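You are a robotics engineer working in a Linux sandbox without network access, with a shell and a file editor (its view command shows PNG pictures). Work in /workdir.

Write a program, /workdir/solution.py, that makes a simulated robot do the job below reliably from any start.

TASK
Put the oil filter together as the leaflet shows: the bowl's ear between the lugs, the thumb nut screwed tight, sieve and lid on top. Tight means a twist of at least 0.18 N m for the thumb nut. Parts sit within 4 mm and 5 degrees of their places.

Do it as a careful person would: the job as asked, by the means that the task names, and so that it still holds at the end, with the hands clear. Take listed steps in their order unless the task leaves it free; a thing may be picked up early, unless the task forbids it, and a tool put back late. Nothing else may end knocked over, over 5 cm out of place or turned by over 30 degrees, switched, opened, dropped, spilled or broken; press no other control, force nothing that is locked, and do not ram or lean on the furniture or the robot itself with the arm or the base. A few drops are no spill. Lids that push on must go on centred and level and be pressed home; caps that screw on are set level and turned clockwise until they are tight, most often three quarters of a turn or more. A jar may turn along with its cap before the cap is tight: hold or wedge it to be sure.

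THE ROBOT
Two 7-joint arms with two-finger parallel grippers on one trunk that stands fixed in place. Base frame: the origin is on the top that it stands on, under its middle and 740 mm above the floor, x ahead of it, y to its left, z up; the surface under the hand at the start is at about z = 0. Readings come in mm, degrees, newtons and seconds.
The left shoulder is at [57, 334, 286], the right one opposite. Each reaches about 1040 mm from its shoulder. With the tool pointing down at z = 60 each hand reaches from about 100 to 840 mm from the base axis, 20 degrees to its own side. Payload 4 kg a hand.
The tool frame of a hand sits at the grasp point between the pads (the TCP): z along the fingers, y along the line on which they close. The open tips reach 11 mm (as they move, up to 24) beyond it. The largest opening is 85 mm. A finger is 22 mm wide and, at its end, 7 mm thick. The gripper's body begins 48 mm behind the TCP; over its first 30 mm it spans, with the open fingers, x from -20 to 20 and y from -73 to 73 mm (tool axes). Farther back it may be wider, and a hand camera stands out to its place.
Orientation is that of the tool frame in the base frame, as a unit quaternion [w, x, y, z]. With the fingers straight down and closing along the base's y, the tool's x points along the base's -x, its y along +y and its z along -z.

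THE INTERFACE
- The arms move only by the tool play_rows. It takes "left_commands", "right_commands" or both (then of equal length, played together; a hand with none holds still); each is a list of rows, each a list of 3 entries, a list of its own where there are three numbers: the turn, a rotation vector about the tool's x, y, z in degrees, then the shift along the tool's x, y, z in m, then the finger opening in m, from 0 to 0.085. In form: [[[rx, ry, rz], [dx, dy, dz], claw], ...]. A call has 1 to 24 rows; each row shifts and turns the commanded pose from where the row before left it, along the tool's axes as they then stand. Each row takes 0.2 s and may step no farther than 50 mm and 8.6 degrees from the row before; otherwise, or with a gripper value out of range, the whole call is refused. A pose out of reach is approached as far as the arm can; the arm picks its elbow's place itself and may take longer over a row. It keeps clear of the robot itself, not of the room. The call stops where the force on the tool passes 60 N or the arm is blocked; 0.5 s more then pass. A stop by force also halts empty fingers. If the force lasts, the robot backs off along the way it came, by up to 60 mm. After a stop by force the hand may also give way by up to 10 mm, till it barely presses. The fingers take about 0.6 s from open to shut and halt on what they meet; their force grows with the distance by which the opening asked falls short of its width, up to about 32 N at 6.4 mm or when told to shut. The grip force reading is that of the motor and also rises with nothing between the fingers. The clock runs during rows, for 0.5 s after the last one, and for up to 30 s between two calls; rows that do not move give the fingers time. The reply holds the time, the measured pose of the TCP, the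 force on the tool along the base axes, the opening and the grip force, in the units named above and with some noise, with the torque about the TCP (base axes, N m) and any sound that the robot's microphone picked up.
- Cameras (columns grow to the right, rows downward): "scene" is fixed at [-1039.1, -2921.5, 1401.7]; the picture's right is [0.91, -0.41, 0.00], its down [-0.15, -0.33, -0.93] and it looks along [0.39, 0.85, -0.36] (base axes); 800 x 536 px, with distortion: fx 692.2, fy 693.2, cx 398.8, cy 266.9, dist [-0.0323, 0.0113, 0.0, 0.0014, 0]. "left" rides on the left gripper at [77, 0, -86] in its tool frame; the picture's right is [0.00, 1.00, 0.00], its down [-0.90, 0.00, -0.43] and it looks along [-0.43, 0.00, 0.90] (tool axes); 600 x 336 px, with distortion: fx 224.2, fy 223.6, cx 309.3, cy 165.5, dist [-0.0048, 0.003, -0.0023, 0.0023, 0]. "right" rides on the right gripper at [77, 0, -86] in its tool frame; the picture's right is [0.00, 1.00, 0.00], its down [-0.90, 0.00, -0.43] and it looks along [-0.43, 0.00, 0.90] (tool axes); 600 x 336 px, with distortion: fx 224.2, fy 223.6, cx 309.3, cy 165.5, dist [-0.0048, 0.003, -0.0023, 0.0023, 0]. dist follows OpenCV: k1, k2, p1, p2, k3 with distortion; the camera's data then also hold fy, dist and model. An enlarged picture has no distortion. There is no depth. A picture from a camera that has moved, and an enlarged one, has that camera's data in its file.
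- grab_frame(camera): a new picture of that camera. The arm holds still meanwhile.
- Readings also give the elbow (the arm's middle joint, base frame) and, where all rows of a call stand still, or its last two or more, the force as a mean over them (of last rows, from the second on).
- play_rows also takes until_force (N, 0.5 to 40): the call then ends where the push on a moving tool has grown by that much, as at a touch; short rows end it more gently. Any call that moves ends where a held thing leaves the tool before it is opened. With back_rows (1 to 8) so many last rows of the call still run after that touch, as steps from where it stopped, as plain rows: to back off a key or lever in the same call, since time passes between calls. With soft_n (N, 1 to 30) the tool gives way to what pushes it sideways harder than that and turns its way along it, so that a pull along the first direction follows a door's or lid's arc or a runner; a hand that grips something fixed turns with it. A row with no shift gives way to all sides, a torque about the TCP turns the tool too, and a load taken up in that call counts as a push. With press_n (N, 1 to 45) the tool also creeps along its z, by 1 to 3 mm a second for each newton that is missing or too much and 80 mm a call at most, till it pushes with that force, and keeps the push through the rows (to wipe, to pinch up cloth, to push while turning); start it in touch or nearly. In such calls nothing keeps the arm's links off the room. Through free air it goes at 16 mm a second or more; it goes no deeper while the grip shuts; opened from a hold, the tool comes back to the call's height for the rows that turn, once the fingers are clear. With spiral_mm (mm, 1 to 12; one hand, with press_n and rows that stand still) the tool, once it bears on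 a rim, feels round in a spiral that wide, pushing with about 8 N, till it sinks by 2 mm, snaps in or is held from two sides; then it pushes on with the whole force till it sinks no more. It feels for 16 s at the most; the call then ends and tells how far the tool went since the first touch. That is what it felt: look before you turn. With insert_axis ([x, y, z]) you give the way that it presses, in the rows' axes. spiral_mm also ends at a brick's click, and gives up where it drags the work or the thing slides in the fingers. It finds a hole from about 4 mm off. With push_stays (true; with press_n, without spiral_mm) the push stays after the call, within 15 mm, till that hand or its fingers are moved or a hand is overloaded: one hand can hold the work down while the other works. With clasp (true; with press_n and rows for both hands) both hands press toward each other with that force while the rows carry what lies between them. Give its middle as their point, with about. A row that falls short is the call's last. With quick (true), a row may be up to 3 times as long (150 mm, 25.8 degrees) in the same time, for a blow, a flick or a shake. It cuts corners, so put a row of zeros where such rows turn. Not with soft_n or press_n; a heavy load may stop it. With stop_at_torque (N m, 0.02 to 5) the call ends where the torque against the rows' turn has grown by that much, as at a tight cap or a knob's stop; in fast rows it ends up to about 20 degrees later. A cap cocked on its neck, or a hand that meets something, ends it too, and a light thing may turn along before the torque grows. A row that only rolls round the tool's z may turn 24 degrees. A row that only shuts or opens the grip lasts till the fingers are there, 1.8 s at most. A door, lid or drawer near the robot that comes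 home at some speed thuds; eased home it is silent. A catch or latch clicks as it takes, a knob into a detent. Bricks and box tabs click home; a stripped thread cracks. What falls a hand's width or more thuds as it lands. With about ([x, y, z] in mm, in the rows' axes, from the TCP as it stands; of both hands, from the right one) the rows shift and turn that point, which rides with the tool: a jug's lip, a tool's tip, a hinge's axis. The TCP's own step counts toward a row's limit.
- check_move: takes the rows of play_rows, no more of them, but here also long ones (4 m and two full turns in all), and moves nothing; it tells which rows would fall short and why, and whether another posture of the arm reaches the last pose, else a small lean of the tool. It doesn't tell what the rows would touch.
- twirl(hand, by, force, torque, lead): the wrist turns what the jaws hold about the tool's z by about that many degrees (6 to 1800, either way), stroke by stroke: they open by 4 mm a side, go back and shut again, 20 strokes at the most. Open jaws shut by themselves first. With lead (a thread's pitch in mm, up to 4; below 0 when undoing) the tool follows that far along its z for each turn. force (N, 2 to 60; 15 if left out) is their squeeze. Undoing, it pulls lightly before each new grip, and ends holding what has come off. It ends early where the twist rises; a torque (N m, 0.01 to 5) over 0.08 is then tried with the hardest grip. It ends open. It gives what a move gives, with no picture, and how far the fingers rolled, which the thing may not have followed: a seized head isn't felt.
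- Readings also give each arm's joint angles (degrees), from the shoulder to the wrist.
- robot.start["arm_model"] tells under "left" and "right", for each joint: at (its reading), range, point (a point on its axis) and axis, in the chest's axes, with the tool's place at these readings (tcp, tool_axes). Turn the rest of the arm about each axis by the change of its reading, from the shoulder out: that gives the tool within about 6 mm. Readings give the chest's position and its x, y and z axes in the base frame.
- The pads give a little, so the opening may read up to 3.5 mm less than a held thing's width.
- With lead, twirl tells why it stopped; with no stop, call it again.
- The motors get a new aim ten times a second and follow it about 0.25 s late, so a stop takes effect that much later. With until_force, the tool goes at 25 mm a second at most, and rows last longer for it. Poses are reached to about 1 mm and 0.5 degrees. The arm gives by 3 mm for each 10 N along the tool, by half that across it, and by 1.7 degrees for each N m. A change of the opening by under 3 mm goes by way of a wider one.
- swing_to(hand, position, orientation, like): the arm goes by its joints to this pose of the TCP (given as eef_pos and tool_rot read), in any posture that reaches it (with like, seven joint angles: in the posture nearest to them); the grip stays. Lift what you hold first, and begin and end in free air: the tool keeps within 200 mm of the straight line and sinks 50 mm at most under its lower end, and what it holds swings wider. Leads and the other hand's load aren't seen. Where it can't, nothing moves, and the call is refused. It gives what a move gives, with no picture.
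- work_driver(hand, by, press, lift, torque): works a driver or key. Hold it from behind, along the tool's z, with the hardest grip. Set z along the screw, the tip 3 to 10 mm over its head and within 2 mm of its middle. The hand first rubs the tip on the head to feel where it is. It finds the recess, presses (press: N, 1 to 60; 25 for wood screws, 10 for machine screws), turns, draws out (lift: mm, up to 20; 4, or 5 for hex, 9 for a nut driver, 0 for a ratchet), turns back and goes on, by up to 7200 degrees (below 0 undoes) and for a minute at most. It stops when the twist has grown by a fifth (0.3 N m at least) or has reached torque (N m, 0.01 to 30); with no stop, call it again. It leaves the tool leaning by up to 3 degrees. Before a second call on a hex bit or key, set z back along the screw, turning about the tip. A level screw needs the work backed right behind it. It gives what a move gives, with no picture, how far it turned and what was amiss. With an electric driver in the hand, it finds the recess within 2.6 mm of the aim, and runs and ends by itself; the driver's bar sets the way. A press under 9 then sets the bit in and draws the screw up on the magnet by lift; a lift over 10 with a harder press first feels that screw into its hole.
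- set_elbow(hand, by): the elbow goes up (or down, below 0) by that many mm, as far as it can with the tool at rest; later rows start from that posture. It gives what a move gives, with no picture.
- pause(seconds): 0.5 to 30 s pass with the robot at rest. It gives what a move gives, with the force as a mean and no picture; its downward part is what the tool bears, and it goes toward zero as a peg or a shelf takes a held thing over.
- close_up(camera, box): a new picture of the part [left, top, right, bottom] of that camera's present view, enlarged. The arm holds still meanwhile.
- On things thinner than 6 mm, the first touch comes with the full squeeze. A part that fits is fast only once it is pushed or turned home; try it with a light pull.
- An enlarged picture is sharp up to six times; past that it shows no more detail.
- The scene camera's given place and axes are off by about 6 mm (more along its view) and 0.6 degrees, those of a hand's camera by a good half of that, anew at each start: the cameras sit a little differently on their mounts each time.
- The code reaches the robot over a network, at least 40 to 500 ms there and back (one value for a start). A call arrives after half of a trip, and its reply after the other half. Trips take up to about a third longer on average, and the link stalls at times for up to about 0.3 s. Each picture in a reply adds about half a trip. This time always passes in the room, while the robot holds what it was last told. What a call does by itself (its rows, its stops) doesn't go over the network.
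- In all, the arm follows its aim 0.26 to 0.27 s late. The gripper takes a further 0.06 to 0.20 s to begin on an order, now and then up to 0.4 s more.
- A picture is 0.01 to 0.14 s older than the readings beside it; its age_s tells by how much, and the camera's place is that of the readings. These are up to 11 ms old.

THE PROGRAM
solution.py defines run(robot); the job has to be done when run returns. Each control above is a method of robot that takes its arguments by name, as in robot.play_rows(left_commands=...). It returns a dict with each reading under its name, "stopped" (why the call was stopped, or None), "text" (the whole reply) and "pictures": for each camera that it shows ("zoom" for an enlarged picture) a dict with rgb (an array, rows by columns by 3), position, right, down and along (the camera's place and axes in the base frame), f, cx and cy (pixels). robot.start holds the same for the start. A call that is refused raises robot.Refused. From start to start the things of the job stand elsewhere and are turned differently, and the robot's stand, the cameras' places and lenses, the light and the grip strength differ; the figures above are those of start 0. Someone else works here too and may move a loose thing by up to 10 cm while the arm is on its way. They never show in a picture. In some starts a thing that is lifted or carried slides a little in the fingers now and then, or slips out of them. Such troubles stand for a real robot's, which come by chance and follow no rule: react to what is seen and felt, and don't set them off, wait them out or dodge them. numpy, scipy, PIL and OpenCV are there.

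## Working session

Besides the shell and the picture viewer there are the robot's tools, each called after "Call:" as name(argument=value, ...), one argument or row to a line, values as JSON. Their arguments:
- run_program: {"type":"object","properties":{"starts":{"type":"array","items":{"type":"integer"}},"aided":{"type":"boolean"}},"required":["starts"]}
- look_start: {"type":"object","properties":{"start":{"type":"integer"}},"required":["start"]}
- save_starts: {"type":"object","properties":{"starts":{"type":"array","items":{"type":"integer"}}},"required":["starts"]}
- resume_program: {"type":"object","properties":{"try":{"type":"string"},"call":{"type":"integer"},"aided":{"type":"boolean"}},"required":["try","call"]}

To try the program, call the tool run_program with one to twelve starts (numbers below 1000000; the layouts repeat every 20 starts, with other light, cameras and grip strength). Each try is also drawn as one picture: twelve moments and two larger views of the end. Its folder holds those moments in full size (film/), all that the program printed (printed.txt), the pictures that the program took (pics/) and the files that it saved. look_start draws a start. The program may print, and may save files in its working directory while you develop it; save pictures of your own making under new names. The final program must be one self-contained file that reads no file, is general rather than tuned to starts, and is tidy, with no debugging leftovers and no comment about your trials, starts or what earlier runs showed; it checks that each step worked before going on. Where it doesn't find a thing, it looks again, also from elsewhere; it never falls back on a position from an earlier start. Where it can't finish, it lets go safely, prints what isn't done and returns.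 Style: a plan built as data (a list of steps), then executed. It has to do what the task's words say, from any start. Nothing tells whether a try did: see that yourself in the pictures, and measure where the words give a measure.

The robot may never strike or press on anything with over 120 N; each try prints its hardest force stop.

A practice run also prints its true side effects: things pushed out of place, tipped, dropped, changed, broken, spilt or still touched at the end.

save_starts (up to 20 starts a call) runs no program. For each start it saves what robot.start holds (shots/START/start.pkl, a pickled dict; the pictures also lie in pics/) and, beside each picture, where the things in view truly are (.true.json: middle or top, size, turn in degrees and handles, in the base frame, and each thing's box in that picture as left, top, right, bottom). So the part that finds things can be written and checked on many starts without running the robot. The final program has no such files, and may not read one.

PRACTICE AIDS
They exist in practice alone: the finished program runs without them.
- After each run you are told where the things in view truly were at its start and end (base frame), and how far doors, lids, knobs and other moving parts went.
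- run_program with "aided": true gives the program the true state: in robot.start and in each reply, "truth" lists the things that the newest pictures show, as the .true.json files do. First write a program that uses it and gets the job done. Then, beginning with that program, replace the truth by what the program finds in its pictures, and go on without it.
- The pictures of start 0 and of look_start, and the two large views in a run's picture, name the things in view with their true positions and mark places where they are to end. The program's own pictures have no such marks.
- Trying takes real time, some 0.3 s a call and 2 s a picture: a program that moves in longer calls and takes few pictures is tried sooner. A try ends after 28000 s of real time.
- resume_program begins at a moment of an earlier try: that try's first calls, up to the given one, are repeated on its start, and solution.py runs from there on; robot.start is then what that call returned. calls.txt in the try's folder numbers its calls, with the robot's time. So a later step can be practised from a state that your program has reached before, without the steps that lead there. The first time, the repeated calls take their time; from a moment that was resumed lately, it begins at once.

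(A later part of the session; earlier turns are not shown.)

```bash
cd /workdir && cat src/c_view.py
```

```text
# -------------------------------------------------------------------- vision

CAMERA_ON_TOOL = Pose([77, 0, -86], turn([0, -25.5, 0]) @ turn([0, 0, 90]))


def tip_reach(opening):
    """How far the fingertips stand beyond the TCP at this opening."""
    return float(np.interp(opening, [0, 20, 30, 42, 55, 70, 85], [24.2, 24.2, 23.6, 22.3, 20.0, 16.2, 10.9]))


def box_corners(xs, ys, zs):
    return np.array([(x, y, z) for x in xs for y in ys for z in zs], float)


def finger_boxes(opening):
    """Both fingers' pads, backs and knuckles, as bounds along the tool's axes."""
    tip, half = tip_reach(opening), opening / 2
    return [((-x, x), (side * half, side * (half + thickness)), (tip - start, tip - end))
            for side in (-1, 1) for x, thickness, start, end in ((11, 7.5, 0, 39), (8, 14.5, 5, 42), (15, 34, 41, 56))]


class View:
    """A hand camera's picture. `mount` (shift and turn) corrects the camera's given pose."""

    def __init__(self, picture, mount, opening):
        self.rgb = np.ascontiguousarray(picture["rgb"], np.uint8)
        self.lab = cv2.cvtColor(self.rgb.astype(np.float32) / 255, cv2.COLOR_RGB2Lab)
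        self.smooth = cv2.GaussianBlur(self.lab, (0, 0), 0.7)
        self.sharp = edge_directions(self.smooth, 0.8)
        self.focal = np.array([picture["f"], picture.get("fy", picture["f"])], float)
        self.centre = np.array([picture["cx"], picture["cy"]], float)
        self.dist = np.array(picture.get("dist", np.zeros(5)), float)
        axes = np.array([picture[name] for name in ("right", "down", "along")], float).T
        self.given = Pose(picture["position"], Rotation.from_matrix(axes).as_matrix())
        self.tool = self.given @ CAMERA_ON_TOOL.inverse()
        self.remount(mount)
        self.free = np.zeros(self.rgb.shape[:2], np.uint8)
        self.free[3:-3, 3:-3] = 1
        self.hide_fingers(opening)
        self.typical = np.median(self.lab[self.free > 0], axis=0)

    def remount(self, mount):
        self.camera = self.given @ Pose(mount[:3], turn(mount[3:]))

    def project(self, points):
        local = self.camera.local(points)
        depth = np.maximum(local[..., 2], 1.0)
        x, y = np.clip(local[..., 0] / depth, -4, 4), np.clip(local[..., 1] / depth, -4, 4)
        if self.dist.any():
            k1, k2, p1, p2, k3 = self.dist
            r2 = np.minimum(x * x + y * y, 4.0)
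            gain = 1 + r2 * (k1 + r2 * (k2 + r2 * k3))
            x, y = (x * gain + 2 * p1 * x * y + p2 * (r2 + 2 * x * x),
                    y * gain + 2 * p2 * x * y + p1 * (r2 + 2 * y * y))
        return np.stack([x, y], -1) * self.focal + self.centre

    def scale(self, point):
        """Pixels for each mm at this point."""
        return self.focal[0] / max(self.camera.local(point)[2], 20.0)

    @staticmethod
    def read(image, pixels):
        pixels = np.asarray(pixels, np.float32)
        count = pixels.size // 2
        grid = np.resize(pixels, (count // 1024 + 1, min(count, 1024), 2))
        values = cv2.remap(image, grid, None, cv2.INTER_LINEAR).reshape((-1,) + image.shape[2:])
        return values[:count].reshape(pixels.shape[:-1] + image.shape[2:])

    def sees(self, pixels):
        return self.read(self.free, pixels) > 0

    def hide(self, points):
        """Mask what lies behind the convex body with these corners."""
        cv2.fillConvexPoly(self.free, cv2.convexHull(np.round(self.project(points)).astype(np.int32)), 0)
        self.layers = {}

    def hide_part(self, part, pose):
        self.hide(pose.place(np.vstack([ring(part.radius + 1, z)[:, :3] for z in (0, part.height)])))

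    def hide_fingers(self, opening):
        for box in finger_boxes(opening):
            self.hide(self.tool.place(box_corners(*[(min(span) - 1.5, max(span) + 1.5) for span in box])))
        for side in (-1, 1):
            knuckle = box_corners((-20, 20), side * (opening / 2 + np.array([1, 36])), [tip_reach(opening) - 46])
            self.hide(self.tool.place(np.vstack([knuckle, box_corners((-20, 20), (side * 5, side * 75), [-75])])))
        self.hide(self.tool.place(box_corners((-21, 21), (-24, 24), (-47, -75))))

    def directions(self, blur):
        """Edge strength (0 to 1) times the cosine and sine of twice the edge's direction."""
        if blur not in self.layers:
            self.layers[blur] = cv2.GaussianBlur(self.sharp * self.free[..., None], (0, 0), blur)
        return self.layers[blur]


def edge_directions(lab, faint):
    """Only sharp edges count, so shadows and highlights mostly drop out."""
    gx = cv2.Scharr(lab, cv2.CV_32F, 1, 0) / 32
    gy = cv2.Scharr(lab, cv2.CV_32F, 0, 1) / 32
    power = (gx * gx + gy * gy).sum(2) + 1e-6
    slope = np.sqrt(power)
    ridge = np.maximum(slope - cv2.morphologyEx(slope, cv2.MORPH_OPEN, np.ones((5, 5), np.uint8)), 0) ** 2
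    strength = ridge / (cv2.dilate(ridge, np.ones((3, 3), np.uint8)) + faint ** 2)
    return np.dstack([(gx * gx - gy * gy).sum(2), (2 * gx * gy).sum(2)]) * (strength / power)[..., None]


def unhidden(view, edges, pose):
    """Which edge samples the part itself leaves in sight."""
    eye = pose.local(view.camera.at)
    points, side, radius, z = edges[:, :3], edges[:, 6], edges[:, 7], edges[:, 8]
    share = (z - points[:, 2]) / np.maximum(eye[2] - points[:, 2], 1.0)
    crossing = points[:, :2] + share[:, None] * (eye[:2] - points[:, :2])
    return side * (np.linalg.norm(crossing, axis=1) - radius) >= 0


def spread_out(points, at, axes):
    """The points as each of many poses places them."""
    return at[:, None] + points @ axes.transpose(0, 2, 1)


def edge_scores(view, edges, at, axes, blur):
    """How well each of many poses lays the edges on the picture's edges."""
    points = spread_out(edges[:, :3], at, axes)
    pixels = view.project(points)
    along = view.project(points + edges[:, 3:6] @ axes.transpose(0, 2, 1)) - pixels
    dx, dy = along[..., 0], along[..., 1]
    found = view.read(view.directions(blur), pixels)
    return ((found[..., 0] * (dy * dy - dx * dx) - found[..., 1] * 2 * dx * dy) / (dx * dx + dy * dy + 1e-9)).mean(1)


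def trace(view, edges, pose, reach):
    """The picture's nearest edge, within `reach` pixels, for each sample in sight."""
    pixels = view.project(pose.place(edges[:, :3]))
    along = view.project(pose.place(edges[:, :3] + edges[:, 3:6])) - pixels
    along /= np.linalg.norm(along, axis=1)[:, None] + 1e-9
    normal = along[:, ::-1] * [-1, 1]
    steps = np.arange(-reach - 0.75, reach + 0.76, 0.25)
    line = pixels[:, None] + steps[None, :, None] * normal[:, None]
    profile = sum(view.read(view.smooth, line + k * along[:, None]) for k in (-1.5, 0, 1.5)) / 3
    slope = np.linalg.norm(profile[:, 4:] - profile[:, :-4], axis=2)
    offsets = steps[3:-3]
    peak = (slope[:, 1:-1] >= slope[:, :-2]) & (slope[:, 1:-1] > slope[:, 2:])
    best = np.argmax(peak * np.sqrt(slope[:, 1:-1]) * (1 - 0.6 * (offsets / (reach + 0.1)) ** 2), 1)
    row = np.arange(len(edges))
    before, top, after = slope[row, best], slope[row, best + 1], slope[row, best + 2]
    offset = offsets[best] + 0.125 * np.clip((after - before) / np.maximum(2 * top - before - after, 1e-6), -1, 1)
    in_sight = view.sees(pixels) & unhidden(view, edges, pose)
    return pixels + offset[:, None] * normal, normal, in_sight, in_sight & peak[row, best] & (top > 1.0)


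@dataclass
class Fit:
    pose: Pose
    support: float  # share of the edges in sight that the picture confirms
    seen: float     # share of the edges in sight


def descend(misses, start, tolerance, rounds=4):
    """Robust least squares, tied weakly to zero. `misses` takes a stack of parameter vectors."""
    best, probes = start, np.vstack([np.zeros(len(start)), 1e-3 * np.eye(len(start))])
    for _ in range(rounds):
        values = misses(best + probes)
        slopes = (values[1:] - values[0]) / 1e-3
        weighted = slopes / (tolerance ** 2 + values[0] ** 2)
        best = best - np.linalg.solve(weighted @ slopes.T + 0.5 * np.eye(len(best)), weighted @ values[0] + 0.5 * best)
    return best


def fit_edges(view, edges, guess, spread, frame=np.eye(3)):
    """Fit a part's pose. `spread` holds the doubt in the guess: three shifts and three turns in `frame`."""
    spread = np.array(spread, float)
    free = spread > 0
    pivot = guess.place([0, 0, edges[:, 2].max()])
    scale = view.scale(pivot)

    def posed(changes):
        full = np.zeros((len(changes), 6))
        full[:, free] = changes * spread[free]
        spins = Rotation.from_rotvec(full[:, 3:] @ frame.T, degrees=True).as_matrix()
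        return pivot + full[:, :3] @ frame.T + spins @ (guess.at - pivot), spins @ guess.axes

    def pose_of(change):
        at, axes = posed(change[None])
        return Pose(at[0], axes[0])

    def settle(change):
        """Pull the edges onto the traced ones."""
        for reach in (1.5, 1.0, 0.7, 0.6):
            found, normal, in_sight, hit = trace(view, edges, pose_of(change), max(reach * scale, 1.5))

            def misses(changes):
                return ((view.project(spread_out(edges[hit, :3], *posed(changes))) - found[hit]) * normal[hit]).sum(2)

            change = descend(misses, change, max(0.15 * scale, 0.3))
        close = np.exp(-(misses(change[None])[0] / max(0.35 * scale, 0.7)) ** 4).sum()
        return close - 0.5 * change @ change, Fit(pose_of(change), close / max(in_sight.sum(), 1), in_sight.mean())

    sparse = edges[unhidden(view, edges, guess)][::1 + len(edges) // 160]
    if len(sparse) < 8:
        return Fit(guess, 0.0, 0.0)
    # Several islands of a random search narrow down on the best poses, on ever sharper edges.
    random = np.random.default_rng(0)
    islands = random.normal(size=(5, 1000, free.sum())) * np.linspace(0.6, 1.4, 5)[:, None, None]
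    for blur in (1.5, 1.2, 1.0, 0.8, 0.6, 0.5, 0.4, 0.3):
        changes = islands.reshape(-1, free.sum())
        scores = edge_scores(view, sparse, *posed(changes), max(round(blur * scale * 2) / 2, 0.5))
        order = np.argsort(-(scores * (1 - 0.01 * (changes ** 2).sum(1))).reshape(5, -1), axis=1)
        best = np.take_along_axis(islands, order[:, :16, None], axis=1)
        first, second, third = (best[:, random.integers(16, size=200)] for _ in range(3))
        islands = np.hstack([best, first + 0.6 * (second - third) + random.normal(size=first.shape) * 0.04])
    return max((settle(change) for change in best[:, 0]), key=lambda result: result[0])[1]


def fit_part(view, part, guess, spread, frame=np.eye(3)):
    """`spread` holds three shifts and two tilts."""
    return fit_edges(view, np.vstack(part.edges), guess, [*spread, part.period / 2], frame)


def fit_spin(view, part, pose, within=180.0):
    """Turn the pose about its axis till the ear or handle lies on the picture's."""
    spins = np.arange(-within, within, 0.2)
    poses = [pose.spun(spin) for spin in spins]
    scores = edge_scores(view, part.marker, np.array([p.at for p in poses]), np.array([p.axes for p in poses]),
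                         max(round(view.scale(pose.at) * 0.8) / 2, 0.5))
    best = poses[int(np.argmax(scores))]
    return fit_edges(view, part.marker, best, [0, 0, 0, 0, 0, 0.3], best.axes)


def fit_mount(sightings, rim):
    """The camera's mount that best explains one ring, seen in several (view, pose) pairs, and the worst view's miss."""
    doubt = np.array([4, 4, 4, 0.5, 0.5, 0.5, 10, 10, 10, 3, 3, 0.003])
    middle = np.mean([pose.at for _, pose in sightings], 0)
    traces = [(view, *trace(view, rim, pose, 2.0)) for view, pose in sightings]

    def misses_by_view(change):
        mount, shift, tilt, growth = np.split(change * doubt, [6, 9, 11])
        points = Pose(middle + shift, turn([*tilt, 0])).place(rim[:, :3] * (1 + growth))
        for view, found, normal, _, hit in traces:
            view.remount(mount)
            yield ((view.project(points) - found) * normal).sum(1)[hit]

    change = np.zeros(len(doubt))
    for tolerance in (3.0, 1.0, 0.4):
        change = descend(lambda changes: np.array([np.concatenate(list(misses_by_view(c))) for c in changes]),
                         change, tolerance, rounds=6)
    return (change * doubt)[:6], max(np.median(np.abs(miss)) for miss in misses_by_view(change))


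def painted_as(view, part, at, axes):
    """Which of many poses lie on the part's paint."""
    pixels = view.project(spread_out(ring(*part.face, count=14)[:, :3], at, axes))
    lab, free = view.read(view.smooth, pixels), view.sees(pixels)
    share = free / np.maximum(free.sum(1, keepdims=True), 1)
    light, red = (lab[..., 0] * share).sum(1), (lab[..., 1] * share).sum(1)
    grain = (np.abs(lab[..., 0] - np.roll(lab[..., 0], 1, 1)) * share * np.roll(free, 1, 1)).sum(1) / (light + 1)
    looks = (light / view.typical[0], red - view.typical[1], grain)
    return (free.mean(1) > 0.45) & np.all([(low <= look) & (look <= high)
                                          for look, (low, high) in zip(looks, astuple(part.paint))], axis=0)


def table_grid(step, z):
    return np.mgrid[30:760:step, -560:800:step, z:z + 1].reshape(3, -1).T.astype(float)


def likely_places(view, part, z=4.0):
    """Places where the part may stand in this picture, with their scores, the best first."""
    step = 2.0 if part is NUT else 3.0
    edges = np.vstack([edge[::len(edge) // count] for edge, count in zip(part.edges, (28, 8))])
    blur = max(round(2 * 0.7 * step * view.focal[0] / (view.camera.at[2] - part.height)) / 2, 1.0)
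    grid = table_grid(step, z)
    grid = grid[view.sees(view.project(grid + UP * part.face[1]))]
    places, scores = [], []
    for at in np.array_split(grid, len(grid) // 8000 + 1):
        at = at[painted_as(view, part, at, np.eye(3)[None])] if len(at) else at
        if len(at):
            places.append(at)
            scores.append(edge_scores(view, edges, at, np.eye(3)[None], blur) * (blur + 0.5))
    found = []
    if places:
        places, scores = np.vstack(places), np.concatenate(scores)
        while len(found) < 3 and scores.max() > 0:
            best = np.argmax(scores)
            found.append((Pose(places[best]), scores[best]))
            scores = np.where(np.linalg.norm(places - places[best], axis=1) < part.radius, 0, scores)
    return found


def fit_leaflet(view):
    """The leaflet's pose, or None."""
    def best_of(at, spins, edges, blur):
        axes = Rotation.from_rotvec(np.outer(spins, UP), degrees=True).as_matrix()
        scores = edge_scores(view, edges, at, axes, blur)
        return Pose(at[np.argmax(scores)], axes[np.argmax(scores)]), scores.max()

    grid = table_grid(8.0, 0.0)
    grid = grid[(grid[:, 0] > 300) & (np.abs(grid[:, 1] - 150) < 350)]
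    steps = np.random.default_rng(0).normal(size=(1000, 4)) * [4, 4, 0, 2]
    fits = []
    for spin in range(-12, 13, 6):
        rough = best_of(grid, np.full(len(grid), spin), LEAFLET_EDGES[::3], 2.5)[0]
        fits.append(best_of(rough.at + steps[:, :3], spin + steps[:, 3], LEAFLET_EDGES, 1.0))
    pose, score = max(fits, key=lambda fit: fit[1])
    return pose if score > 0.15 else None


def clutter(view, part, grasp):
    """How much of the ground on which the fingers come down and close shows edges."""
    half = part.grip_width / 2
    zone = np.mgrid[-12:12.1:1, half + 3:half + 16:1, :1].reshape(3, -1).T
    pixels = view.project(grasp.place(np.vstack([zone, -zone]) + [0, 0, tip_reach(part.grip_width) + part.grip_z]))
    return np.where(view.sees(pixels), np.linalg.norm(view.read(view.sharp, pixels), axis=1), 0.03).mean()
```

```bash
cd /workdir && cat src/d_arm.py src/e_room.py
```

```text
# ---------------------------------------------------------------------- arms

UPPER_ARM, FOREARM, HAND = 420.9, 314.3, 309.5
NEAREST, FARTHEST = 252.0, 728.0  # from the shoulder to the wrist
WIDEST_ROLL = 158.0
SHOULDERS = {"left": np.array([60.0, 330.0, 286.0]), "right": np.array([60.0, -330.0, 286.0])}
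HAND_BOXES = (((-20, 20), (-73, 73), (-48, -78)), ((-40, 40), (-42, 42), (-78, -310)),
              ((40, 100), (-24, 24), (-76, -118)), ((-56, -30), (-25, 25), (-75, -120)),
              ((0, 82), (-45, 45), (-132, -178)))
STILL = (np.zeros(3), np.zeros(3))


class Hitch(Exception):
    """A step went wrong and is to be tried again."""


def hand_points(opening):
    """Points that fill the hand, in the tool frame."""
    return np.vstack([box_corners(*[np.linspace(a, b, int(abs(b - a) / step) + 2) for a, b in box])
                      for boxes, step in ((finger_boxes(opening), 12), (HAND_BOXES, 28)) for box in boxes])


def facing(point, distance, heading, lean, aside=0.0, up=0.0):
    """The tool pose from which the camera sees the point, at these angles off its axis."""
    axes = hanging(heading, lean)
    sight = distance * unit([np.tan(np.radians(aside)), -np.tan(np.radians(up)), 1])
    return Pose(point - axes @ CAMERA_ON_TOOL.place(sight), axes)


class Arm:
    """One arm with its gripper and camera."""

    def __init__(self, robot, side, readings):
        self.robot, self.side, self.readings = robot, side, readings
        self.sign = 1 if side == "left" else -1
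        self.shoulder = SHOULDERS[side]
        self.lens = robot.start["pictures"][side]
        self.rest = Pose([230, 600 * self.sign, 380], hanging(60 * self.sign))
        self.mount = np.zeros(6)  # of the camera, see View
        self.bias = np.zeros(3)   # of the position reading, which is less exact than the camera's
        self.opening = 85.0
        self.load = None          # the part in the fingers
        self.hold = None          # its pose in the tool frame

    def reading(self, name):
        return np.array(self.readings[f"{self.side}_{name}"], float)

    @property
    def pose(self):
        return Pose(self.reading("eef_pos") + self.bias,
                    Rotation.from_quat(np.roll(self.reading("tool_rot"), -1)).as_matrix())

    @property
    def width(self):
        return float(self.reading("width"))

    def call(self, name, **arguments):
        try:
            reply = getattr(self.robot, name)(**arguments)
        except self.robot.Refused as refusal:
            raise Hitch(f"{name} was refused: {refusal}") from None
        self.readings.update(reply)
        return reply

    def outline(self):
        """Points of the hand and its load, in the tool frame."""
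        points = [hand_points(self.width)]
        if self.load:
            points += [self.hold.place(ring(radius, z, count=24)[:, :3])
                       for radius, z in [(self.load.radius, 0), (self.load.radius / 2, 0), (self.load.radius, 20)]]
            points += [self.hold.place([[x + radius, 0, top - 5]]) for x, radius, top in self.load.horns]
        return np.vstack(points)

    def outward(self, point):
        return bearing(point - self.shoulder)

    def roll(self, pose):
        """The camera's heading, counted from the direction in which the arm reaches out."""
        upright = align(pose.axis, -UP) @ pose.axes
        return wrap(bearing(upright[:, 0]) - self.outward(pose.at))

    def elbow(self, wrist):
        """The elbow's highest place for this place of the wrist."""
        span, out = np.linalg.norm(wrist - self.shoulder), unit(wrist - self.shoulder)
        along = np.clip((UPPER_ARM ** 2 - FOREARM ** 2 + span ** 2) / (2 * span), 0, UPPER_ARM)
        return self.shoulder + along * out + np.sqrt(UPPER_ARM ** 2 - along ** 2) * unit(UP - out[2] * out)

    def strain(self, pose):
        """0 for an easy pose, more near the joints' stops, infinite beyond them."""
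        wrist = pose.place([0, 0, -HAND])
        span = np.linalg.norm(wrist - self.shoulder)
        if not NEAREST < span < FARTHEST or gap(wrist, self.shoulder) < 90:
            return np.inf
        forearm = unit(wrist - self.elbow(wrist))
        hinge = cross(forearm, pose.axis)
        bend = angle_between(forearm, pose.axis)
        twist = angle_between(hinge, cross(UP, wrist - self.shoulder))
        roll = max(angle_between(hinge, -pose.axes[:, 1]), abs(self.roll(pose)))
        if not 6 < bend < 112 or twist > 100 or roll > WIDEST_ROLL:
            return np.inf
        return (max(290 - span, span - 700, 0) / 20 + max(20 - bend, bend - 100, 0) / 10
                + max(twist - 30, 0) / 40 + max(roll - 120, 0) / 40)

    def course(self, goal):
        """Poses on the way to the goal, round the robot's posts; the wrist never rolls through its stop."""
        start = self.pose
        last_joint = -self.sign * self.reading("joint angles")[6]
        first_roll, last_roll = last_joint + wrap(self.roll(start) - last_joint), self.roll(goal)
        first_lean, last_lean = (turn_vector(align(-UP, pose.axis)) for pose in (start, goal))
        turning = (abs(last_roll - first_roll + wrap(self.outward(goal.at) - self.outward(start.at)))
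                   + np.linalg.norm(last_lean - first_lean))
        poses = []
        for share in np.linspace(0, 1, int(max(gap(start.at, goal.at) / 28, turning / 7.5)) + 2):
            at = start.at + share * (goal.at - start.at)
            for post, berth in ((np.zeros(3), 230.0), *((shoulder, 270.0) for shoulder in SHOULDERS.values())):
                berth = min(berth, gap(start.at, post) + 600 * share, gap(goal.at, post) + 600 * (1 - share))
                at[0] = max(at[0], post[0] + np.sqrt(max(berth ** 2 - (at[1] - post[1]) ** 2, 0)))
            poses.append(Pose(at, turn(first_lean + share * (last_lean - first_lean))
                              @ hanging(self.outward(at) + first_roll + share * (last_roll - first_roll))))
        return poses

    def play(self, rows, **options):
        """Play (turn, shift) rows; returns why the call was stopped, or None."""
        commands = [[np.asarray(spin, float).tolist(), (np.asarray(shift) / 1000).tolist(), self.opening / 1000]
                    for spin, shift in rows]
        stopped = self.call("play_rows", **{f"{self.side}_commands": commands}, **options)["stopped"]
        if self.load and self.width < 0.5 * self.load.grip_width:
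            lost, self.load = self.load, None
            raise Hitch(f"the {lost.name} has left the fingers")
        return stopped

    def follow(self, goals, step=35.0, **options):
        """Go straight from pose to pose; returns why the hand stopped short, or None."""
        poses = [self.pose]
        for goal in goals:
            start = poses[-1]
            change = start.inverse() @ goal
            spin = turn_vector(change.axes)
            count = int(max(np.linalg.norm(change.at) / step, np.linalg.norm(spin) / 8.4)) + 1
            poses += [start @ Pose(share * change.at, turn(share * spin)) for share in np.arange(1, count + 1) / count]
        for first in range(0, len(poses) - 1, 24):
            stretch = poses[first:first + 25]
            changes = [a.inverse() @ b for a, b in zip(stretch, stretch[1:])]
            stopped = self.play([(turn_vector(change.axes), change.at) for change in changes], **options)
            miss = stretch[-1].inverse() @ self.pose
            if stopped or np.linalg.norm(miss.at) > 8 or np.linalg.norm(turn_vector(miss.axes)) > 3:
                return stopped or "it fell short"
        return None

    def move(self, *goals, step=35.0):
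        stopped = self.follow(goals, step)
        if stopped:
            raise Hitch(f"the {self.side} hand was held up: {stopped}")

    def feel(self, goal, step=2.0, force=5.0):
        """Go gently to the goal or to the first touch; returns whether something was touched."""
        return bool(self.follow([goal], step, until_force=force))

    def grip(self, opening):
        if opening != self.opening:
            self.opening = float(opening)
            self.play([STILL])

    def release(self, opening):
        self.load = None
        self.grip(opening)

    def lift_elbow(self):
        if np.linalg.norm(self.reading("elbow") - self.elbow(self.pose.place([0, 0, -HAND]))) > 90:
            self.call("set_elbow", hand=self.side, by=300)

    def look(self, point=None, radius=0.0):
        """A picture, enlarged to show this radius round a point if one is given."""
        if point is None:
            picture = self.call("grab_frame", camera=self.side)["pictures"][self.side]
        else:
            lens = self.lens
            size = np.array(lens["rgb"].shape[1::-1], float)
            local = (self.pose @ CAMERA_ON_TOOL).local(point)
            depth = max(local[2], 20.0)
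            span = 2 * lens["f"] * radius * np.linalg.norm(local) / depth ** 2
            half = size / 2 * np.clip(span / size[1], 1 / 5, 1)
            middle = np.clip([lens["cx"], lens["cy"]] + lens["f"] * local[:2] / depth, half, size - half)
            box = np.round(np.r_[middle - half, middle + half]).astype(int).tolist()
            picture = self.call("close_up", camera=self.side, box=box)["pictures"]["zoom"]
        view = View(picture, self.mount, self.width)
        self.bias = view.tool.at - self.reading("eef_pos")
        return view


# ---------------------------------------------------------------------- room

# The robot's own posts and the bracket on its mast: x, y, inner radius, outer radius, top.
POSTS = ((60, 330, -99, 55, 420), (60, -330, -99, 55, 420), (0, 0, -99, 47, 420), (35, 0, -99, 36, 110))
HOLLOW = {POT: (63, 66), BOWL: (59, 62)}
WALL = 212.0  # behind the leaflet's foot


class Room:
    """What is known to stand where."""

    def __init__(self):
        self.places = {}    # part: pose
        self.pile = [POT]   # what is put together so far
        self.leaflet = None

    def put(self, part, pose):
        """Note a part's pose. The pile moves as one."""
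        if part in self.pile and part in self.places:
            shift = (pose.at - self.places[part].at) * [1, 1, 0]
            for other in self.pile:
                self.places[other] = self.places[other].shifted(shift)
        self.places[part] = pose

    def columns(self, skip=(), leeway=0.0):
        """The parts as upright tubes; the pile gets more room by `leeway`."""
        rows = []
        for part, pose in self.places.items():
            if part not in skip:
                inner, outer = HOLLOW.get(part, (-99, part.radius))
                if leeway and part in self.pile:
                    inner, outer = -99, outer + leeway
                rows.append((*pose.at[:2], inner, outer,
                             pose.at[2] + part.height + part.radius * np.sin(np.radians(pose.tilt))))
                rows += [(*pose.place([x, 0, 0])[:2], -99, radius, pose.at[2] + top) for x, radius, top in part.horns]
        return rows

    def distance(self, points, columns, wall=True):
        """How far the points keep from these columns and from the leaflet."""
        nearest = np.inf
        if columns:
            x, y, inner, outer, top = np.array(columns, float).T
            radial = np.hypot(points[:, :1] - x, points[:, 1:2] - y)
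            nearest = np.maximum(np.maximum(radial - outer, inner - radial), points[:, 2:] - top).min()
        if self.leaflet is None:
            return min(nearest, points[:, 2].min() - LEAFLET_HEIGHT)
        x, y, z = self.leaflet.local(points).T
        outside = np.max([np.abs(y) - LEAFLET_HALF_WIDTH, -x, x - LEAFLET_DEPTH, z - LEAFLET_HEIGHT,
                          (z - LEAFLET_SLOPE * x) / 2], axis=0)
        return min(nearest, outside.min(), WALL - x.max() if wall else np.inf)

    def crowding(self, points, skip=(), ample=15.0):
        """0 with ample room round the points, more with less, infinite where they would touch."""
        distance = self.distance(points, self.columns(skip) + list(POSTS))
        return 3 * max(1 - distance / ample, 0) ** 2 if distance > 1 else np.inf

    def headway(self, points, load):
        """By how much the points must be raised to pass over everything.

        A load is kept low, except near the pile, which may not be where it was last seen.
        """
        columns = self.columns([load], leeway=100.0)
        lift = max((60 if load else 130) - points[:, 2].min(), 0)
        while self.distance(points + UP * lift, columns, wall=False) < 20:
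            lift += 8
        return lift

    def mask(self, view, skip=()):
        """Hide the leaflet and the known parts in a picture."""
        if self.leaflet is not None:
            width = (-LEAFLET_HALF_WIDTH - 2, LEAFLET_HALF_WIDTH + 2)
            view.hide(self.leaflet.place(np.vstack([
                box_corners([0], width, [0]), box_corners([LEAFLET_HEIGHT / LEAFLET_SLOPE], width, [LEAFLET_HEIGHT])])))
        for part, pose in self.places.items():
            if part not in skip:
                view.hide_part(part, pose)
```

```bash
cd /workdir && cat src/f_job.py
```

```text
# ----------------------------------------------------------------------- job

@dataclass(frozen=True)
class Joint:
    """How a part goes onto its base."""
    part: Part
    base: Part
    seat: float          # its height over the base's underside, once in place
    entry: float         # its height over the seat when it first meets its guide
    press: float = 0.0   # the force with which it is pressed home


# Where to look from: hand, place on the table, distance and lean.
STATIONS = (("right", (430, -130), 450, 25), ("right", (190, -130), 480, 0),
            ("left", (430, 380), 450, 25), ("left", (190, 380), 480, 0),
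            ("right", (330, 100), 420, 25), ("right", (560, -250), 400, 25), ("right", (300, -330), 400, 10),
            ("left", (160, 100), 420, 10), ("left", (520, 560), 420, 25), ("left", (320, 600), 420, 15))
# Views of the lid from which a camera's mount is found: roll, lean, distance, and angles aside and up.
MOUNT_VIEWS = ((-120, 0, 280, 0, 15), (-45, 0, 310, -30, 20), (0, -15, 310, 0, 15), (0, 20, 270, 0, 0),
               (45, 0, 310, 30, 20), (120, 0, 280, 0, 15))
GOOD_SUPPORT = 0.55
APPROACH_SLACK, RELEASE_SLACK = 12.0, 8.0  # by how much the fingers open beyond a part's width
THREADED = 12.0                            # how far a part is to be on its guide before it is let go
TIGHT, TIGHT_AIM = 0.18, 0.30              # N m


def upright(part, hold):
    """A hold with the part's own turn left out, unless that turn matters."""
    if part.marker is not None:
        return hold
    return Pose(hold.at, align(-UP, hold.axis) @ hanging(0))


class Job:
    def __init__(self, robot):
        readings = dict(robot.start)
        self.arms = {side: Arm(robot, side, readings) for side in SHOULDERS}
        self.arm = self.arms["right"]  # the one at work; the other one rests
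        self.room = Room()
        self.failed_grasps = []
        self.tried = set()             # parts that have been in the fingers

    # ------------------------------------------------------------- moving

    def travel(self, goal, arm=None):
        """Go to a pose, over whatever lies on the way."""
        arm = arm or self.arm
        arm.lift_elbow()
        poses, outline = arm.course(goal), arm.outline()
        heights = np.array([pose.at[2] + self.room.headway(pose.place(outline), arm.load) for pose in poses])
        heights = np.minimum(np.maximum.accumulate(heights), np.maximum.accumulate(heights[::-1])[::-1])
        heights = np.max([heights, np.r_[heights[1:], 0], np.r_[0, heights[:-1]]], axis=0)
        arm.move(*[pose.raised(height - pose.at[2]) for pose, height in zip(poses, heights)], goal)

    def rest(self, arm):
        if np.linalg.norm(arm.pose.at - arm.rest.at) > 30:
            self.travel(arm.rest, arm)

    def use(self, arm):
        for other in self.arms.values():
            if other is not arm:
                self.rest(other)
        self.arm = arm

    def cost(self, arm, pose, outline, skip=(), ample=15.0):
        strain = arm.strain(pose)
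        return strain + self.room.crowding(pose.place(outline), skip, ample) if strain < np.inf else strain

    def vantage(self, arm, point, distance, roll=None, lean=15, aside=0, up=10):
        """The best pose from which to see a point, near the roll and lean asked for, and its cost."""
        roll = arm.roll(arm.pose) if roll is None else roll
        outline, best = hand_points(85), (None, np.inf)
        options = [(abs(turned - roll) / 90 + abs(leant - lean) / 20 + farther / 40, turned, leant, farther)
                   for turned in range(-150, 151, 15) for leant in {lean, -15, 0, 15, 25} for farther in (0, 60)]
        for cost, turned, leant, farther in sorted(options):
            if cost < best[1]:
                pose = facing(point, distance + farther, arm.outward(point) + turned, leant, aside, up)
                cost += self.cost(arm, pose, outline, ample=50)
                best = (pose, cost) if cost < best[1] else best
        return best

    def face(self, point, distance, **wishes):
        """Bring a camera to see the point: the working arm's, unless the other one does it far better."""
        plans = [(*self.vantage(arm, point, distance, **wishes), arm) for arm in self.arms.values()]
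        pose, _, arm = min(plans, key=lambda plan: plan[1] + 3 * (plan[2] is not self.arm))
        if pose is None:
            raise Hitch("no camera can be brought to look there")
        self.use(arm)
        arm.grip(85)
        self.travel(pose)

    # ------------------------------------------------------------- seeing

    def view_of(self, part, pose, margin=25.0):
        return self.arm.look(pose.place([0, 0, part.height]), part.radius + margin + 25 * (part.marker is not None))

    def locate(self, view, part, guess, doubt):
        """The pose of a standing part, if the picture shows it near the guess; else None."""
        tilt = 2.0 if part in self.room.pile else 4.0 if part.radius > 40 else 9.0
        fit = fit_part(view, part, guess, [doubt, doubt, min(doubt, 6), tilt, tilt])
        if fit.support > GOOD_SUPPORT and fit.pose.tilt < 2.5:
            fit = fit_part(view, part, fit.pose.levelled(part.height), [0.5, 0.5, 1, 0, 0])
        if (fit.support < GOOD_SUPPORT or fit.seen < 0.35
                or not painted_as(view, part, fit.pose.at[None], fit.pose.axes[None])[0]):
            return None
        if part.marker is not None:
            turned = fit_spin(view, part, fit.pose)
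            if turned.support > 0.4 and turned.seen > 0.5:
                return turned.pose
        return fit.pose

    def spot(self, parts):
        """Look for the parts from where the hand is; returns those that are still missing."""
        view, missing = self.arm.look(), []
        self.room.leaflet = self.room.leaflet or fit_leaflet(view)
        self.room.mask(view, skip=[*parts, *(self.room.pile if set(parts) & set(self.room.pile) else ())])
        for part in parts:
            height = self.room.places[part].at[2] if part in self.room.pile[1:] else 4.0
            for guess, score in likely_places(view, part, height):
                if score > 0.25:
                    pose = self.locate(self.view_of(part, guess), part, guess, 6)
                    if pose:
                        self.room.put(part, pose)
                        view.hide_part(part, pose)
                        break
            else:
                missing.append(part)
        return missing

    def search(self, parts):
        """Find the parts: near their last places first, then all over the table."""
        for part in [part for part in parts if part in self.room.places]:
            for roll in (-60, 60):
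                if part in parts:
                    self.face(self.room.places[part].at, 380, roll=roll)
                    parts = self.spot(parts)
        for side, place, distance, lean in STATIONS:
            if not parts and self.room.leaflet:
                break
            self.use(self.arms[side])
            self.arm.grip(85)
            self.travel(facing(np.r_[place, 0.0], distance, 0, lean))
            parts = self.spot(parts)
        if parts or not self.room.leaflet:
            raise Hitch("can't find the " + ", ".join([part.name for part in parts] or ["leaflet"]))

    def study(self, part, distance=210):
        """Look at a part from close by and note its pose; returns the picture."""
        for _ in range(3):
            guess = self.room.places[part]
            self.face(guess.place([0, 0, part.height]), distance + part.radius)
            view = self.view_of(part, guess, margin=35)
            pose = self.locate(view, part, guess, 6)
            if pose:
                self.room.put(part, pose)
                return view
            self.search([part])
        raise Hitch(f"can't make out the {part.name}")

    def calibrate(self, side):
        """Find how a hand's camera sits on its mount, from several views of the lid."""
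        arm, sightings = self.arms[side], []
        if LID in self.tried:
            self.search([LID])
        self.tried.add(LID)
        self.use(arm)
        guess = self.room.places[LID]
        for roll, lean, distance, aside, up in MOUNT_VIEWS:
            pose = self.vantage(arm, guess.raised(10).at, distance, roll, lean, aside, up)[0]
            if pose:
                self.travel(pose)
                view = arm.look(guess.raised(10).at, 80)
                fit = fit_part(view, LID, guess, [8, 8, 8, 2, 2])
                if fit.support > 0.7 and fit.seen > 0.6:
                    sightings.append((view, fit.pose))
        if len(sightings) < 5:
            raise Hitch("too few good views of the lid")
        mount, miss = fit_mount(sightings, LID.edges[0])
        if miss > 1.2:
            raise Hitch("the views of the lid don't agree")
        arm.mount = mount
        self.tried.discard(LID)
        self.room.put(LID, self.locate(sightings[-1][0], LID, guess, 6) or guess)

    # ------------------------------------------------------------ picking

    def seat(self, joint, height=0.0):
        """The pose of a part at this height over its seat."""
        return self.room.places[joint.base].raised(joint.seat + height)

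    def best_spin(self, arm, joint, hold, roll=None):
        """The part's turn on its base that suits the hand best, and its cost."""
        part = joint.part
        outline, best = hand_points(part.grip_width + RELEASE_SLACK), (0, np.inf)
        for spin in [0] if part.marker is not None else range(0, 360, 15):
            low, high = (self.seat(joint, height).spun(spin) @ hold.inverse()
                         for height in (max(joint.entry - THREADED, 0), joint.entry + 70))
            cost = 0 if roll is None else abs(arm.roll(low) - roll) / 150
            if cost < best[1]:
                cost += self.cost(arm, low, outline, [part], ample=6) + self.cost(arm, high, outline, [part], ample=40)
                best = (spin, cost) if cost < best[1] else best
        return best

    def grasps(self, part):
        """All the ways of taking a part as it lies, each with a cost for what is unhandy in it."""
        pose = self.room.places[part]
        for heading in range(0, 360, 15):
            for lean in (0, 10, -10, 20, -20, 30):
                axes = align(UP, pose.axis) @ hanging(heading, lean)
                for side in (-1, 1) if part.grip_radius else (0,):
                    tips = (pose.place([0, 0, part.grip_z + 9 * abs(np.sin(np.radians(lean)))])
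                            + side * part.grip_radius * axes[:, 1])
                    grasp = Pose(tips - tip_reach(part.grip_width) * axes[:, 2], axes)
                    cost = abs(lean) / 6 + 30 * abs(axes[2, 1])  # closing uphill would topple a part that leans
                    if part.marker is not None:
                        ear = grasp.local(pose.place([85, 0, 0]))
                        cost += np.hypot(ear[0] - 65, ear[1]) / 50
                    yield grasp, cost + 2 * sum(failed is part and angle_between(axes[:, 0], other.axes[:, 0]) < 40
                                                for failed, other in self.failed_grasps)

    def plan_grasp(self, joint, view=None):
        """The arm and the grasp that are best for taking the part and for setting it in place."""
        part, pose = joint.part, self.room.places[joint.part]
        outline, placing = hand_points(part.grip_width + APPROACH_SLACK), {}
        ground = pose.at[2] - part.radius * np.sin(np.radians(pose.tilt))
        best = (None, None, np.inf)
        for arm in sorted(self.arms.values(), key=lambda arm: gap(arm.shoulder, pose.at)):
            for grasp, cost in sorted(self.grasps(part), key=lambda option: option[1]):
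                cost += (0.3 + 1.5 * bool(view)) * (arm is not self.arm) + gap(arm.shoulder, pose.at) / 500
                if cost >= best[2] or grasp.place(outline)[:, 2].min() < ground:
                    continue
                cost += abs(arm.roll(grasp)) / 300 + self.cost(arm, grasp, outline, [part])
                if cost < best[2]:
                    cost += arm.strain(grasp.raised(90))
                    cost += 40 * clutter(view, part, grasp) if view and part.grip_z < 8 else 0
                if cost < best[2]:
                    hold = upright(part, grasp.inverse() @ pose)
                    key = (arm, *np.round(hold.at), *np.round(hold.axes[0], 2))
                    if key not in placing:
                        placing[key] = self.best_spin(arm, joint, hold)[1]
                    best = min(best, (arm, grasp, cost + placing[key]), key=lambda plan: plan[2])
        if best[0] is None:
            raise Hitch(f"no hand can get at the {part.name}")
        return best[:2]

    def check_hold(self, view=None):
        """Find how the part sits in the fingers, and hide it in the picture."""
        arm, part = self.arm, self.arm.load
        view = view or self.view_of(part, arm.pose @ arm.hold, margin=12)
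        guess = view.tool @ arm.hold
        frame = align(-view.tool.axis, guess.axis) @ view.tool.axes
        for doubt in (1, 3):
            fit = fit_part(view, part, guess, [2 * doubt, 0.7 * doubt, 2 * doubt, 1.5, 3 * doubt], frame)
            if fit.support > GOOD_SUPPORT:
                break
        else:
            raise Hitch(f"the {part.name} doesn't sit right in the fingers")
        pose = fit.pose
        if part.marker is not None:
            turned = fit_spin(view, part, pose, within=12)
            pose = turned.pose if turned.support > 0.45 and turned.seen > 0.4 else pose
        arm.hold = upright(part, view.tool.inverse() @ pose)
        view.hide_part(part, pose)

    def pick(self, joint):
        part = joint.part
        self.use(self.plan_grasp(joint)[0])
        view = self.study(part)
        view.hide_part(part, self.room.places[part])
        arm, grasp = self.plan_grasp(joint, view)
        self.use(arm)
        self.failed_grasps.append((part, grasp))
        before, hover = self.room.places[part], part.height - part.grip_z + 45
        self.travel(grasp.raised(hover))
        pose = self.locate(self.view_of(part, before), part, before, 2)
        if pose is None or gap(pose.at, before.at) > 6:
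            self.failed_grasps.pop()
            raise Hitch(f"the {part.name} is no longer where it was")
        grasp = grasp.shifted(pose.place([0, 0, part.height]) - before.place([0, 0, part.height]))
        self.room.put(part, pose)
        arm.grip(part.grip_width + APPROACH_SLACK)
        arm.move(grasp.raised(hover - 35))
        if arm.feel(grasp):
            if arm.pose.at[2] - grasp.at[2] > 4:
                raise Hitch(f"the fingers met something beside the {part.name}")
            arm.move(arm.pose.raised(2.5 + tip_reach(part.grip_width) - tip_reach(arm.opening)))
        arm.grip(0)
        if not -min(4, part.grip_width / 2) < arm.width - part.grip_width < 4:
            raise Hitch(f"the fingers missed the {part.name}")
        self.failed_grasps.pop()
        self.tried.add(part)
        arm.load, arm.hold = part, upright(part, arm.pose.inverse() @ pose)
        arm.move(arm.pose.raised(20), step=10)
        self.check_hold()

    # ------------------------------------------------------------ placing

    def over_seat(self, joint, spin, height):
        """The tool pose that holds the part at this height over its seat."""
        return self.seat(joint, height).spun(spin) @ self.arm.hold.inverse()

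    def sight_base(self, joint, spin):
        """Carry the part to where the camera sees its base past it, and find the base."""
        arm, base = self.arm, joint.base
        height = base.height + (12 if base is POT else 0) + 22 - joint.seat
        for _ in range(4):
            over, guess = self.over_seat(joint, spin, height), self.room.places[base]
            sides = [0] if joint.part.radius < 40 else [np.sign(arm.hold.at[1])] if joint.part.grip_radius else [-1, 1]
            lookouts = [over.shifted(level(bearing(over.axes[:, 1]) + turned) * side * 135).raised(higher)
                        for side in sides for turned in (0, 20 * side) for higher in (0, 50)]
            self.travel(min(lookouts, key=lambda pose: self.cost(arm, pose, arm.outline(), [arm.load], ample=20)))
            self.check_hold()
            view = self.view_of(base, guess, margin=15)
            view.hide_part(joint.part, view.tool @ arm.hold)
            pose = self.locate(view, base, guess, 4)
            if pose:
                self.room.put(base, pose)
                return
            view = arm.look()
            view.hide_part(joint.part, view.tool @ arm.hold)
            places = [place for place, score in likely_places(view, base, guess.at[2])
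                      if score > 0.12 and gap(place.at, guess.at) < 150]
            if places:
                self.room.put(base, Pose(places[0].at, guess.axes))
        raise Hitch(f"can't see the {base.name} past the {joint.part.name}")

    def line_up(self, joint, spin):
        """Hold the part just over its guide."""
        arm, height = self.arm, joint.entry + 5
        for _ in range(3):
            arm.move(self.over_seat(joint, spin, max(height, (arm.pose @ arm.hold).at[2] - self.seat(joint).at[2])))
            if arm.feel(self.over_seat(joint, spin, height), step=5):
                raise Hitch(f"the {joint.part.name} met something on its way down")
            if joint.part.radius < 40:
                view = self.view_of(joint.base, self.room.places[joint.base], margin=8)
                self.check_hold(view)
                pose = self.locate(view, joint.base, self.room.places[joint.base], 1.5)
                if pose is None:
                    raise Hitch(f"the {joint.base.name} is no longer where it was")
                self.room.put(joint.base, pose)
            else:
                self.check_hold()
            goal = self.over_seat(joint, spin, height)
            if gap(arm.pose.at, goal.at) < 1.5:
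                break
        arm.move(goal)

    def insert(self, joint, spin):
        """Lower the part onto its guide, as far as the fingers can go; returns whether it went on."""
        arm, part = self.arm, joint.part
        outline = hand_points(part.grip_width + RELEASE_SLACK)
        columns = self.room.columns(skip=[other for other in self.room.places if other not in HOLLOW or other is part])
        lowest = -4.0
        while lowest < joint.entry and self.room.distance(
                self.over_seat(joint, spin, lowest).place(outline), columns) < (2 if joint.entry > 20 else -4):
            lowest += 1
        arm.feel(self.over_seat(joint, spin, lowest), step=1.5)
        height = (arm.pose @ arm.hold).at[2] - self.seat(joint).at[2]
        return height < max(lowest, 0) + 2.5

    def place(self, joint):
        arm, part = self.arm, joint.part
        spin, cost = self.best_spin(arm, joint, arm.hold, 130 if part is NUT else arm.roll(arm.pose))
        if cost == np.inf:
            raise Hitch(f"the {part.name} can't be set in place as it is held")
        for _ in range(3):
            self.sight_base(joint, spin)
            self.line_up(joint, spin)
            if self.insert(joint, spin):
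                break
            arm.move(self.over_seat(joint, spin, joint.entry + 10), step=10)
        else:
            raise Hitch(f"the {part.name} won't go on")
        if joint.press:
            arm.play([STILL] * 5, press_n=joint.press)
        if part is NUT:
            self.stroke()
        arm.release(part.grip_width + RELEASE_SLACK)
        self.room.places[part] = self.seat(joint)
        arm.move(arm.pose.raised(45), step=15)

    def sits(self, joint):
        """Whether a picture shows the part in its place."""
        part, seat = joint.part, self.seat(joint)
        self.face(seat.place([0, 0, part.height]), 250, lean=25, up=5)
        view = self.view_of(part, seat, margin=75 - part.radius)
        pose = self.locate(view, part, seat, 2)
        if pose is None:
            return False
        self.room.places[part] = pose
        return (gap(pose.at, seat.at) < 3.5 and abs(pose.at[2] - seat.at[2]) < (8 if part is NUT else 3.5)
                and angle_between(pose.axis, seat.axis) < 4.5
                and (part.marker is None or abs(wrap(pose.spin - seat.spin)) < 5))

    def assemble(self, joint):
        part = joint.part
        if part in self.tried:
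            self.study(joint.base)
            if self.sits(joint):
                self.room.pile.append(part)
                return
        self.pick(joint)
        self.place(joint)
        if not self.sits(joint):
            raise Hitch(f"the {part.name} isn't in its place")
        self.room.pile.append(part)

    # ----------------------------------------------------------- screwing

    def stroke(self):
        """Turn the held nut clockwise till the wrist nears its stop; returns whether the twist rose first."""
        arm = self.arm
        rows = int((arm.roll(arm.pose) + 135) // 12)
        return rows > 0 and bool(arm.play([([0, 0, 12], np.zeros(3))] * min(rows, 24), press_n=8, stop_at_torque=0.12))

    def tighten(self):
        self.study(BOWL)
        top = self.room.places[BOWL].raised(65)
        self.use(min(self.arms.values(),
                     key=lambda arm: arm.strain(Pose(top.at, hanging(arm.outward(top.at)))) + 0.5 * (arm is not self.arm)))
        arm = self.arm
        for count in range(14):
            nut = self.room.places[NUT]
            grasp = Pose(nut.place([0, 0, NUT.grip_z + tip_reach(NUT.grip_width)]), hanging(arm.outward(nut.at) + 135))
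            if count == 0:
                arm.grip(NUT.grip_width + APPROACH_SLACK)
                self.travel(grasp.raised(30))
            else:
                back = 135 - arm.roll(arm.pose)
                arm.play([([0, 0, -back / (back // 24 + 1)], np.zeros(3))] * int(back // 24 + 1))
            view = self.view_of(BOWL, self.room.places[BOWL], margin=-15)
            seen = self.locate(view, NUT, nut, 1.5)
            if seen is None:
                raise Hitch("can't see the nut on its stud")
            self.room.places[NUT] = seen
            view.hide_part(NUT, seen)
            bowl = self.locate(view, BOWL, self.room.places[BOWL], 1.5)
            self.room.put(BOWL, bowl)
            grasp = Pose([*bowl.place([0, 0, 65])[:2], seen.at[2] + NUT.grip_z + tip_reach(NUT.grip_width)], grasp.axes)
            arm.move(grasp, step=8)
            arm.grip(0)
            if self.stroke():
                break
            arm.grip(NUT.grip_width + APPROACH_SLACK)
        for _ in range(14):
            arm.play([([0, 0, 2], np.zeros(3))] * 2 + [STILL] * 4, press_n=12)
            print("twist", arm.roll(arm.pose), arm.reading("wrist_torque"), arm.reading("wrist_force"), arm.width)
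            if abs(arm.reading("wrist_torque")[2]) > 0.5:
                break
        arm.release(NUT.grip_width + APPROACH_SLACK)
        arm.move(arm.pose.raised(45), step=15)

    # ------------------------------------------------------------ the end

    def let_go(self):
        """Set down whatever is held where it was taken from, and take the hand out of the way."""
        arm = self.arm
        if arm.load:
            part = arm.load
            held = arm.pose @ arm.hold
            home = Pose(self.room.places[part].at, align(held.axis, UP) @ held.axes) @ arm.hold.inverse()
            self.travel(home.raised(15))
            arm.feel(home.raised(-5))
            arm.release(part.grip_width + RELEASE_SLACK)
        elif arm.opening == 0:
            arm.release(min(arm.width + RELEASE_SLACK, 85))
        arm.move(arm.pose.raised(self.room.headway(arm.pose.place(arm.outline()), None)), step=15)

    def clear_hands(self):
        for arm in self.arms.values():
            self.rest(arm)


# ---------------------------------------------------------------------- plan

PLAN = (
    ("find the lid", Job.search, [LID]),
    ("calibrate the left camera", Job.calibrate, "left"),
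    ("calibrate the right camera", Job.calibrate, "right"),
    ("find the other parts", Job.search, PARTS[1:]),
    ("look at the pot", Job.study, POT),
    ("set the bowl in the pot, its ear between the lugs", Job.assemble, Joint(BOWL, POT, seat=44, entry=12)),
    ("put the felt disc on the stud", Job.assemble, Joint(FELT, BOWL, seat=4, entry=56)),
    ("put the cartridge on the stud", Job.assemble, Joint(CARTRIDGE, BOWL, seat=12, entry=48)),
    ("put the pressure plate on the stud", Job.assemble, Joint(PLATE, BOWL, seat=34, entry=26)),
    ("start the thumb nut on the stud", Job.assemble, Joint(NUT, BOWL, seat=54, entry=6)),
    ("screw the thumb nut tight", Job.tighten),
    ("set the sieve on the bowl", Job.assemble, Joint(SIEVE, BOWL, seat=70.5, entry=11.5)),
    ("put the lid on", Job.assemble, Joint(LID, SIEVE, seat=18, entry=8, press=12)),
    ("take the hands clear", Job.clear_hands),
)
TRIES = 6


def run(robot):
    job = Job(robot)
    for index, (name, action, *arguments) in enumerate(PLAN):
        for _ in range(TRIES):
            try:
                action(job, *arguments)
                break
            except Hitch as hitch:
                print(f"{name}: {hitch}")
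                with suppress(Hitch):
                    job.let_go()
        else:
            with suppress(Hitch):
                job.clear_hands()
            print("Not done: " + "; ".join(step[0] for step in PLAN[index:]))
            return
    print("The oil filter is put together.")
```

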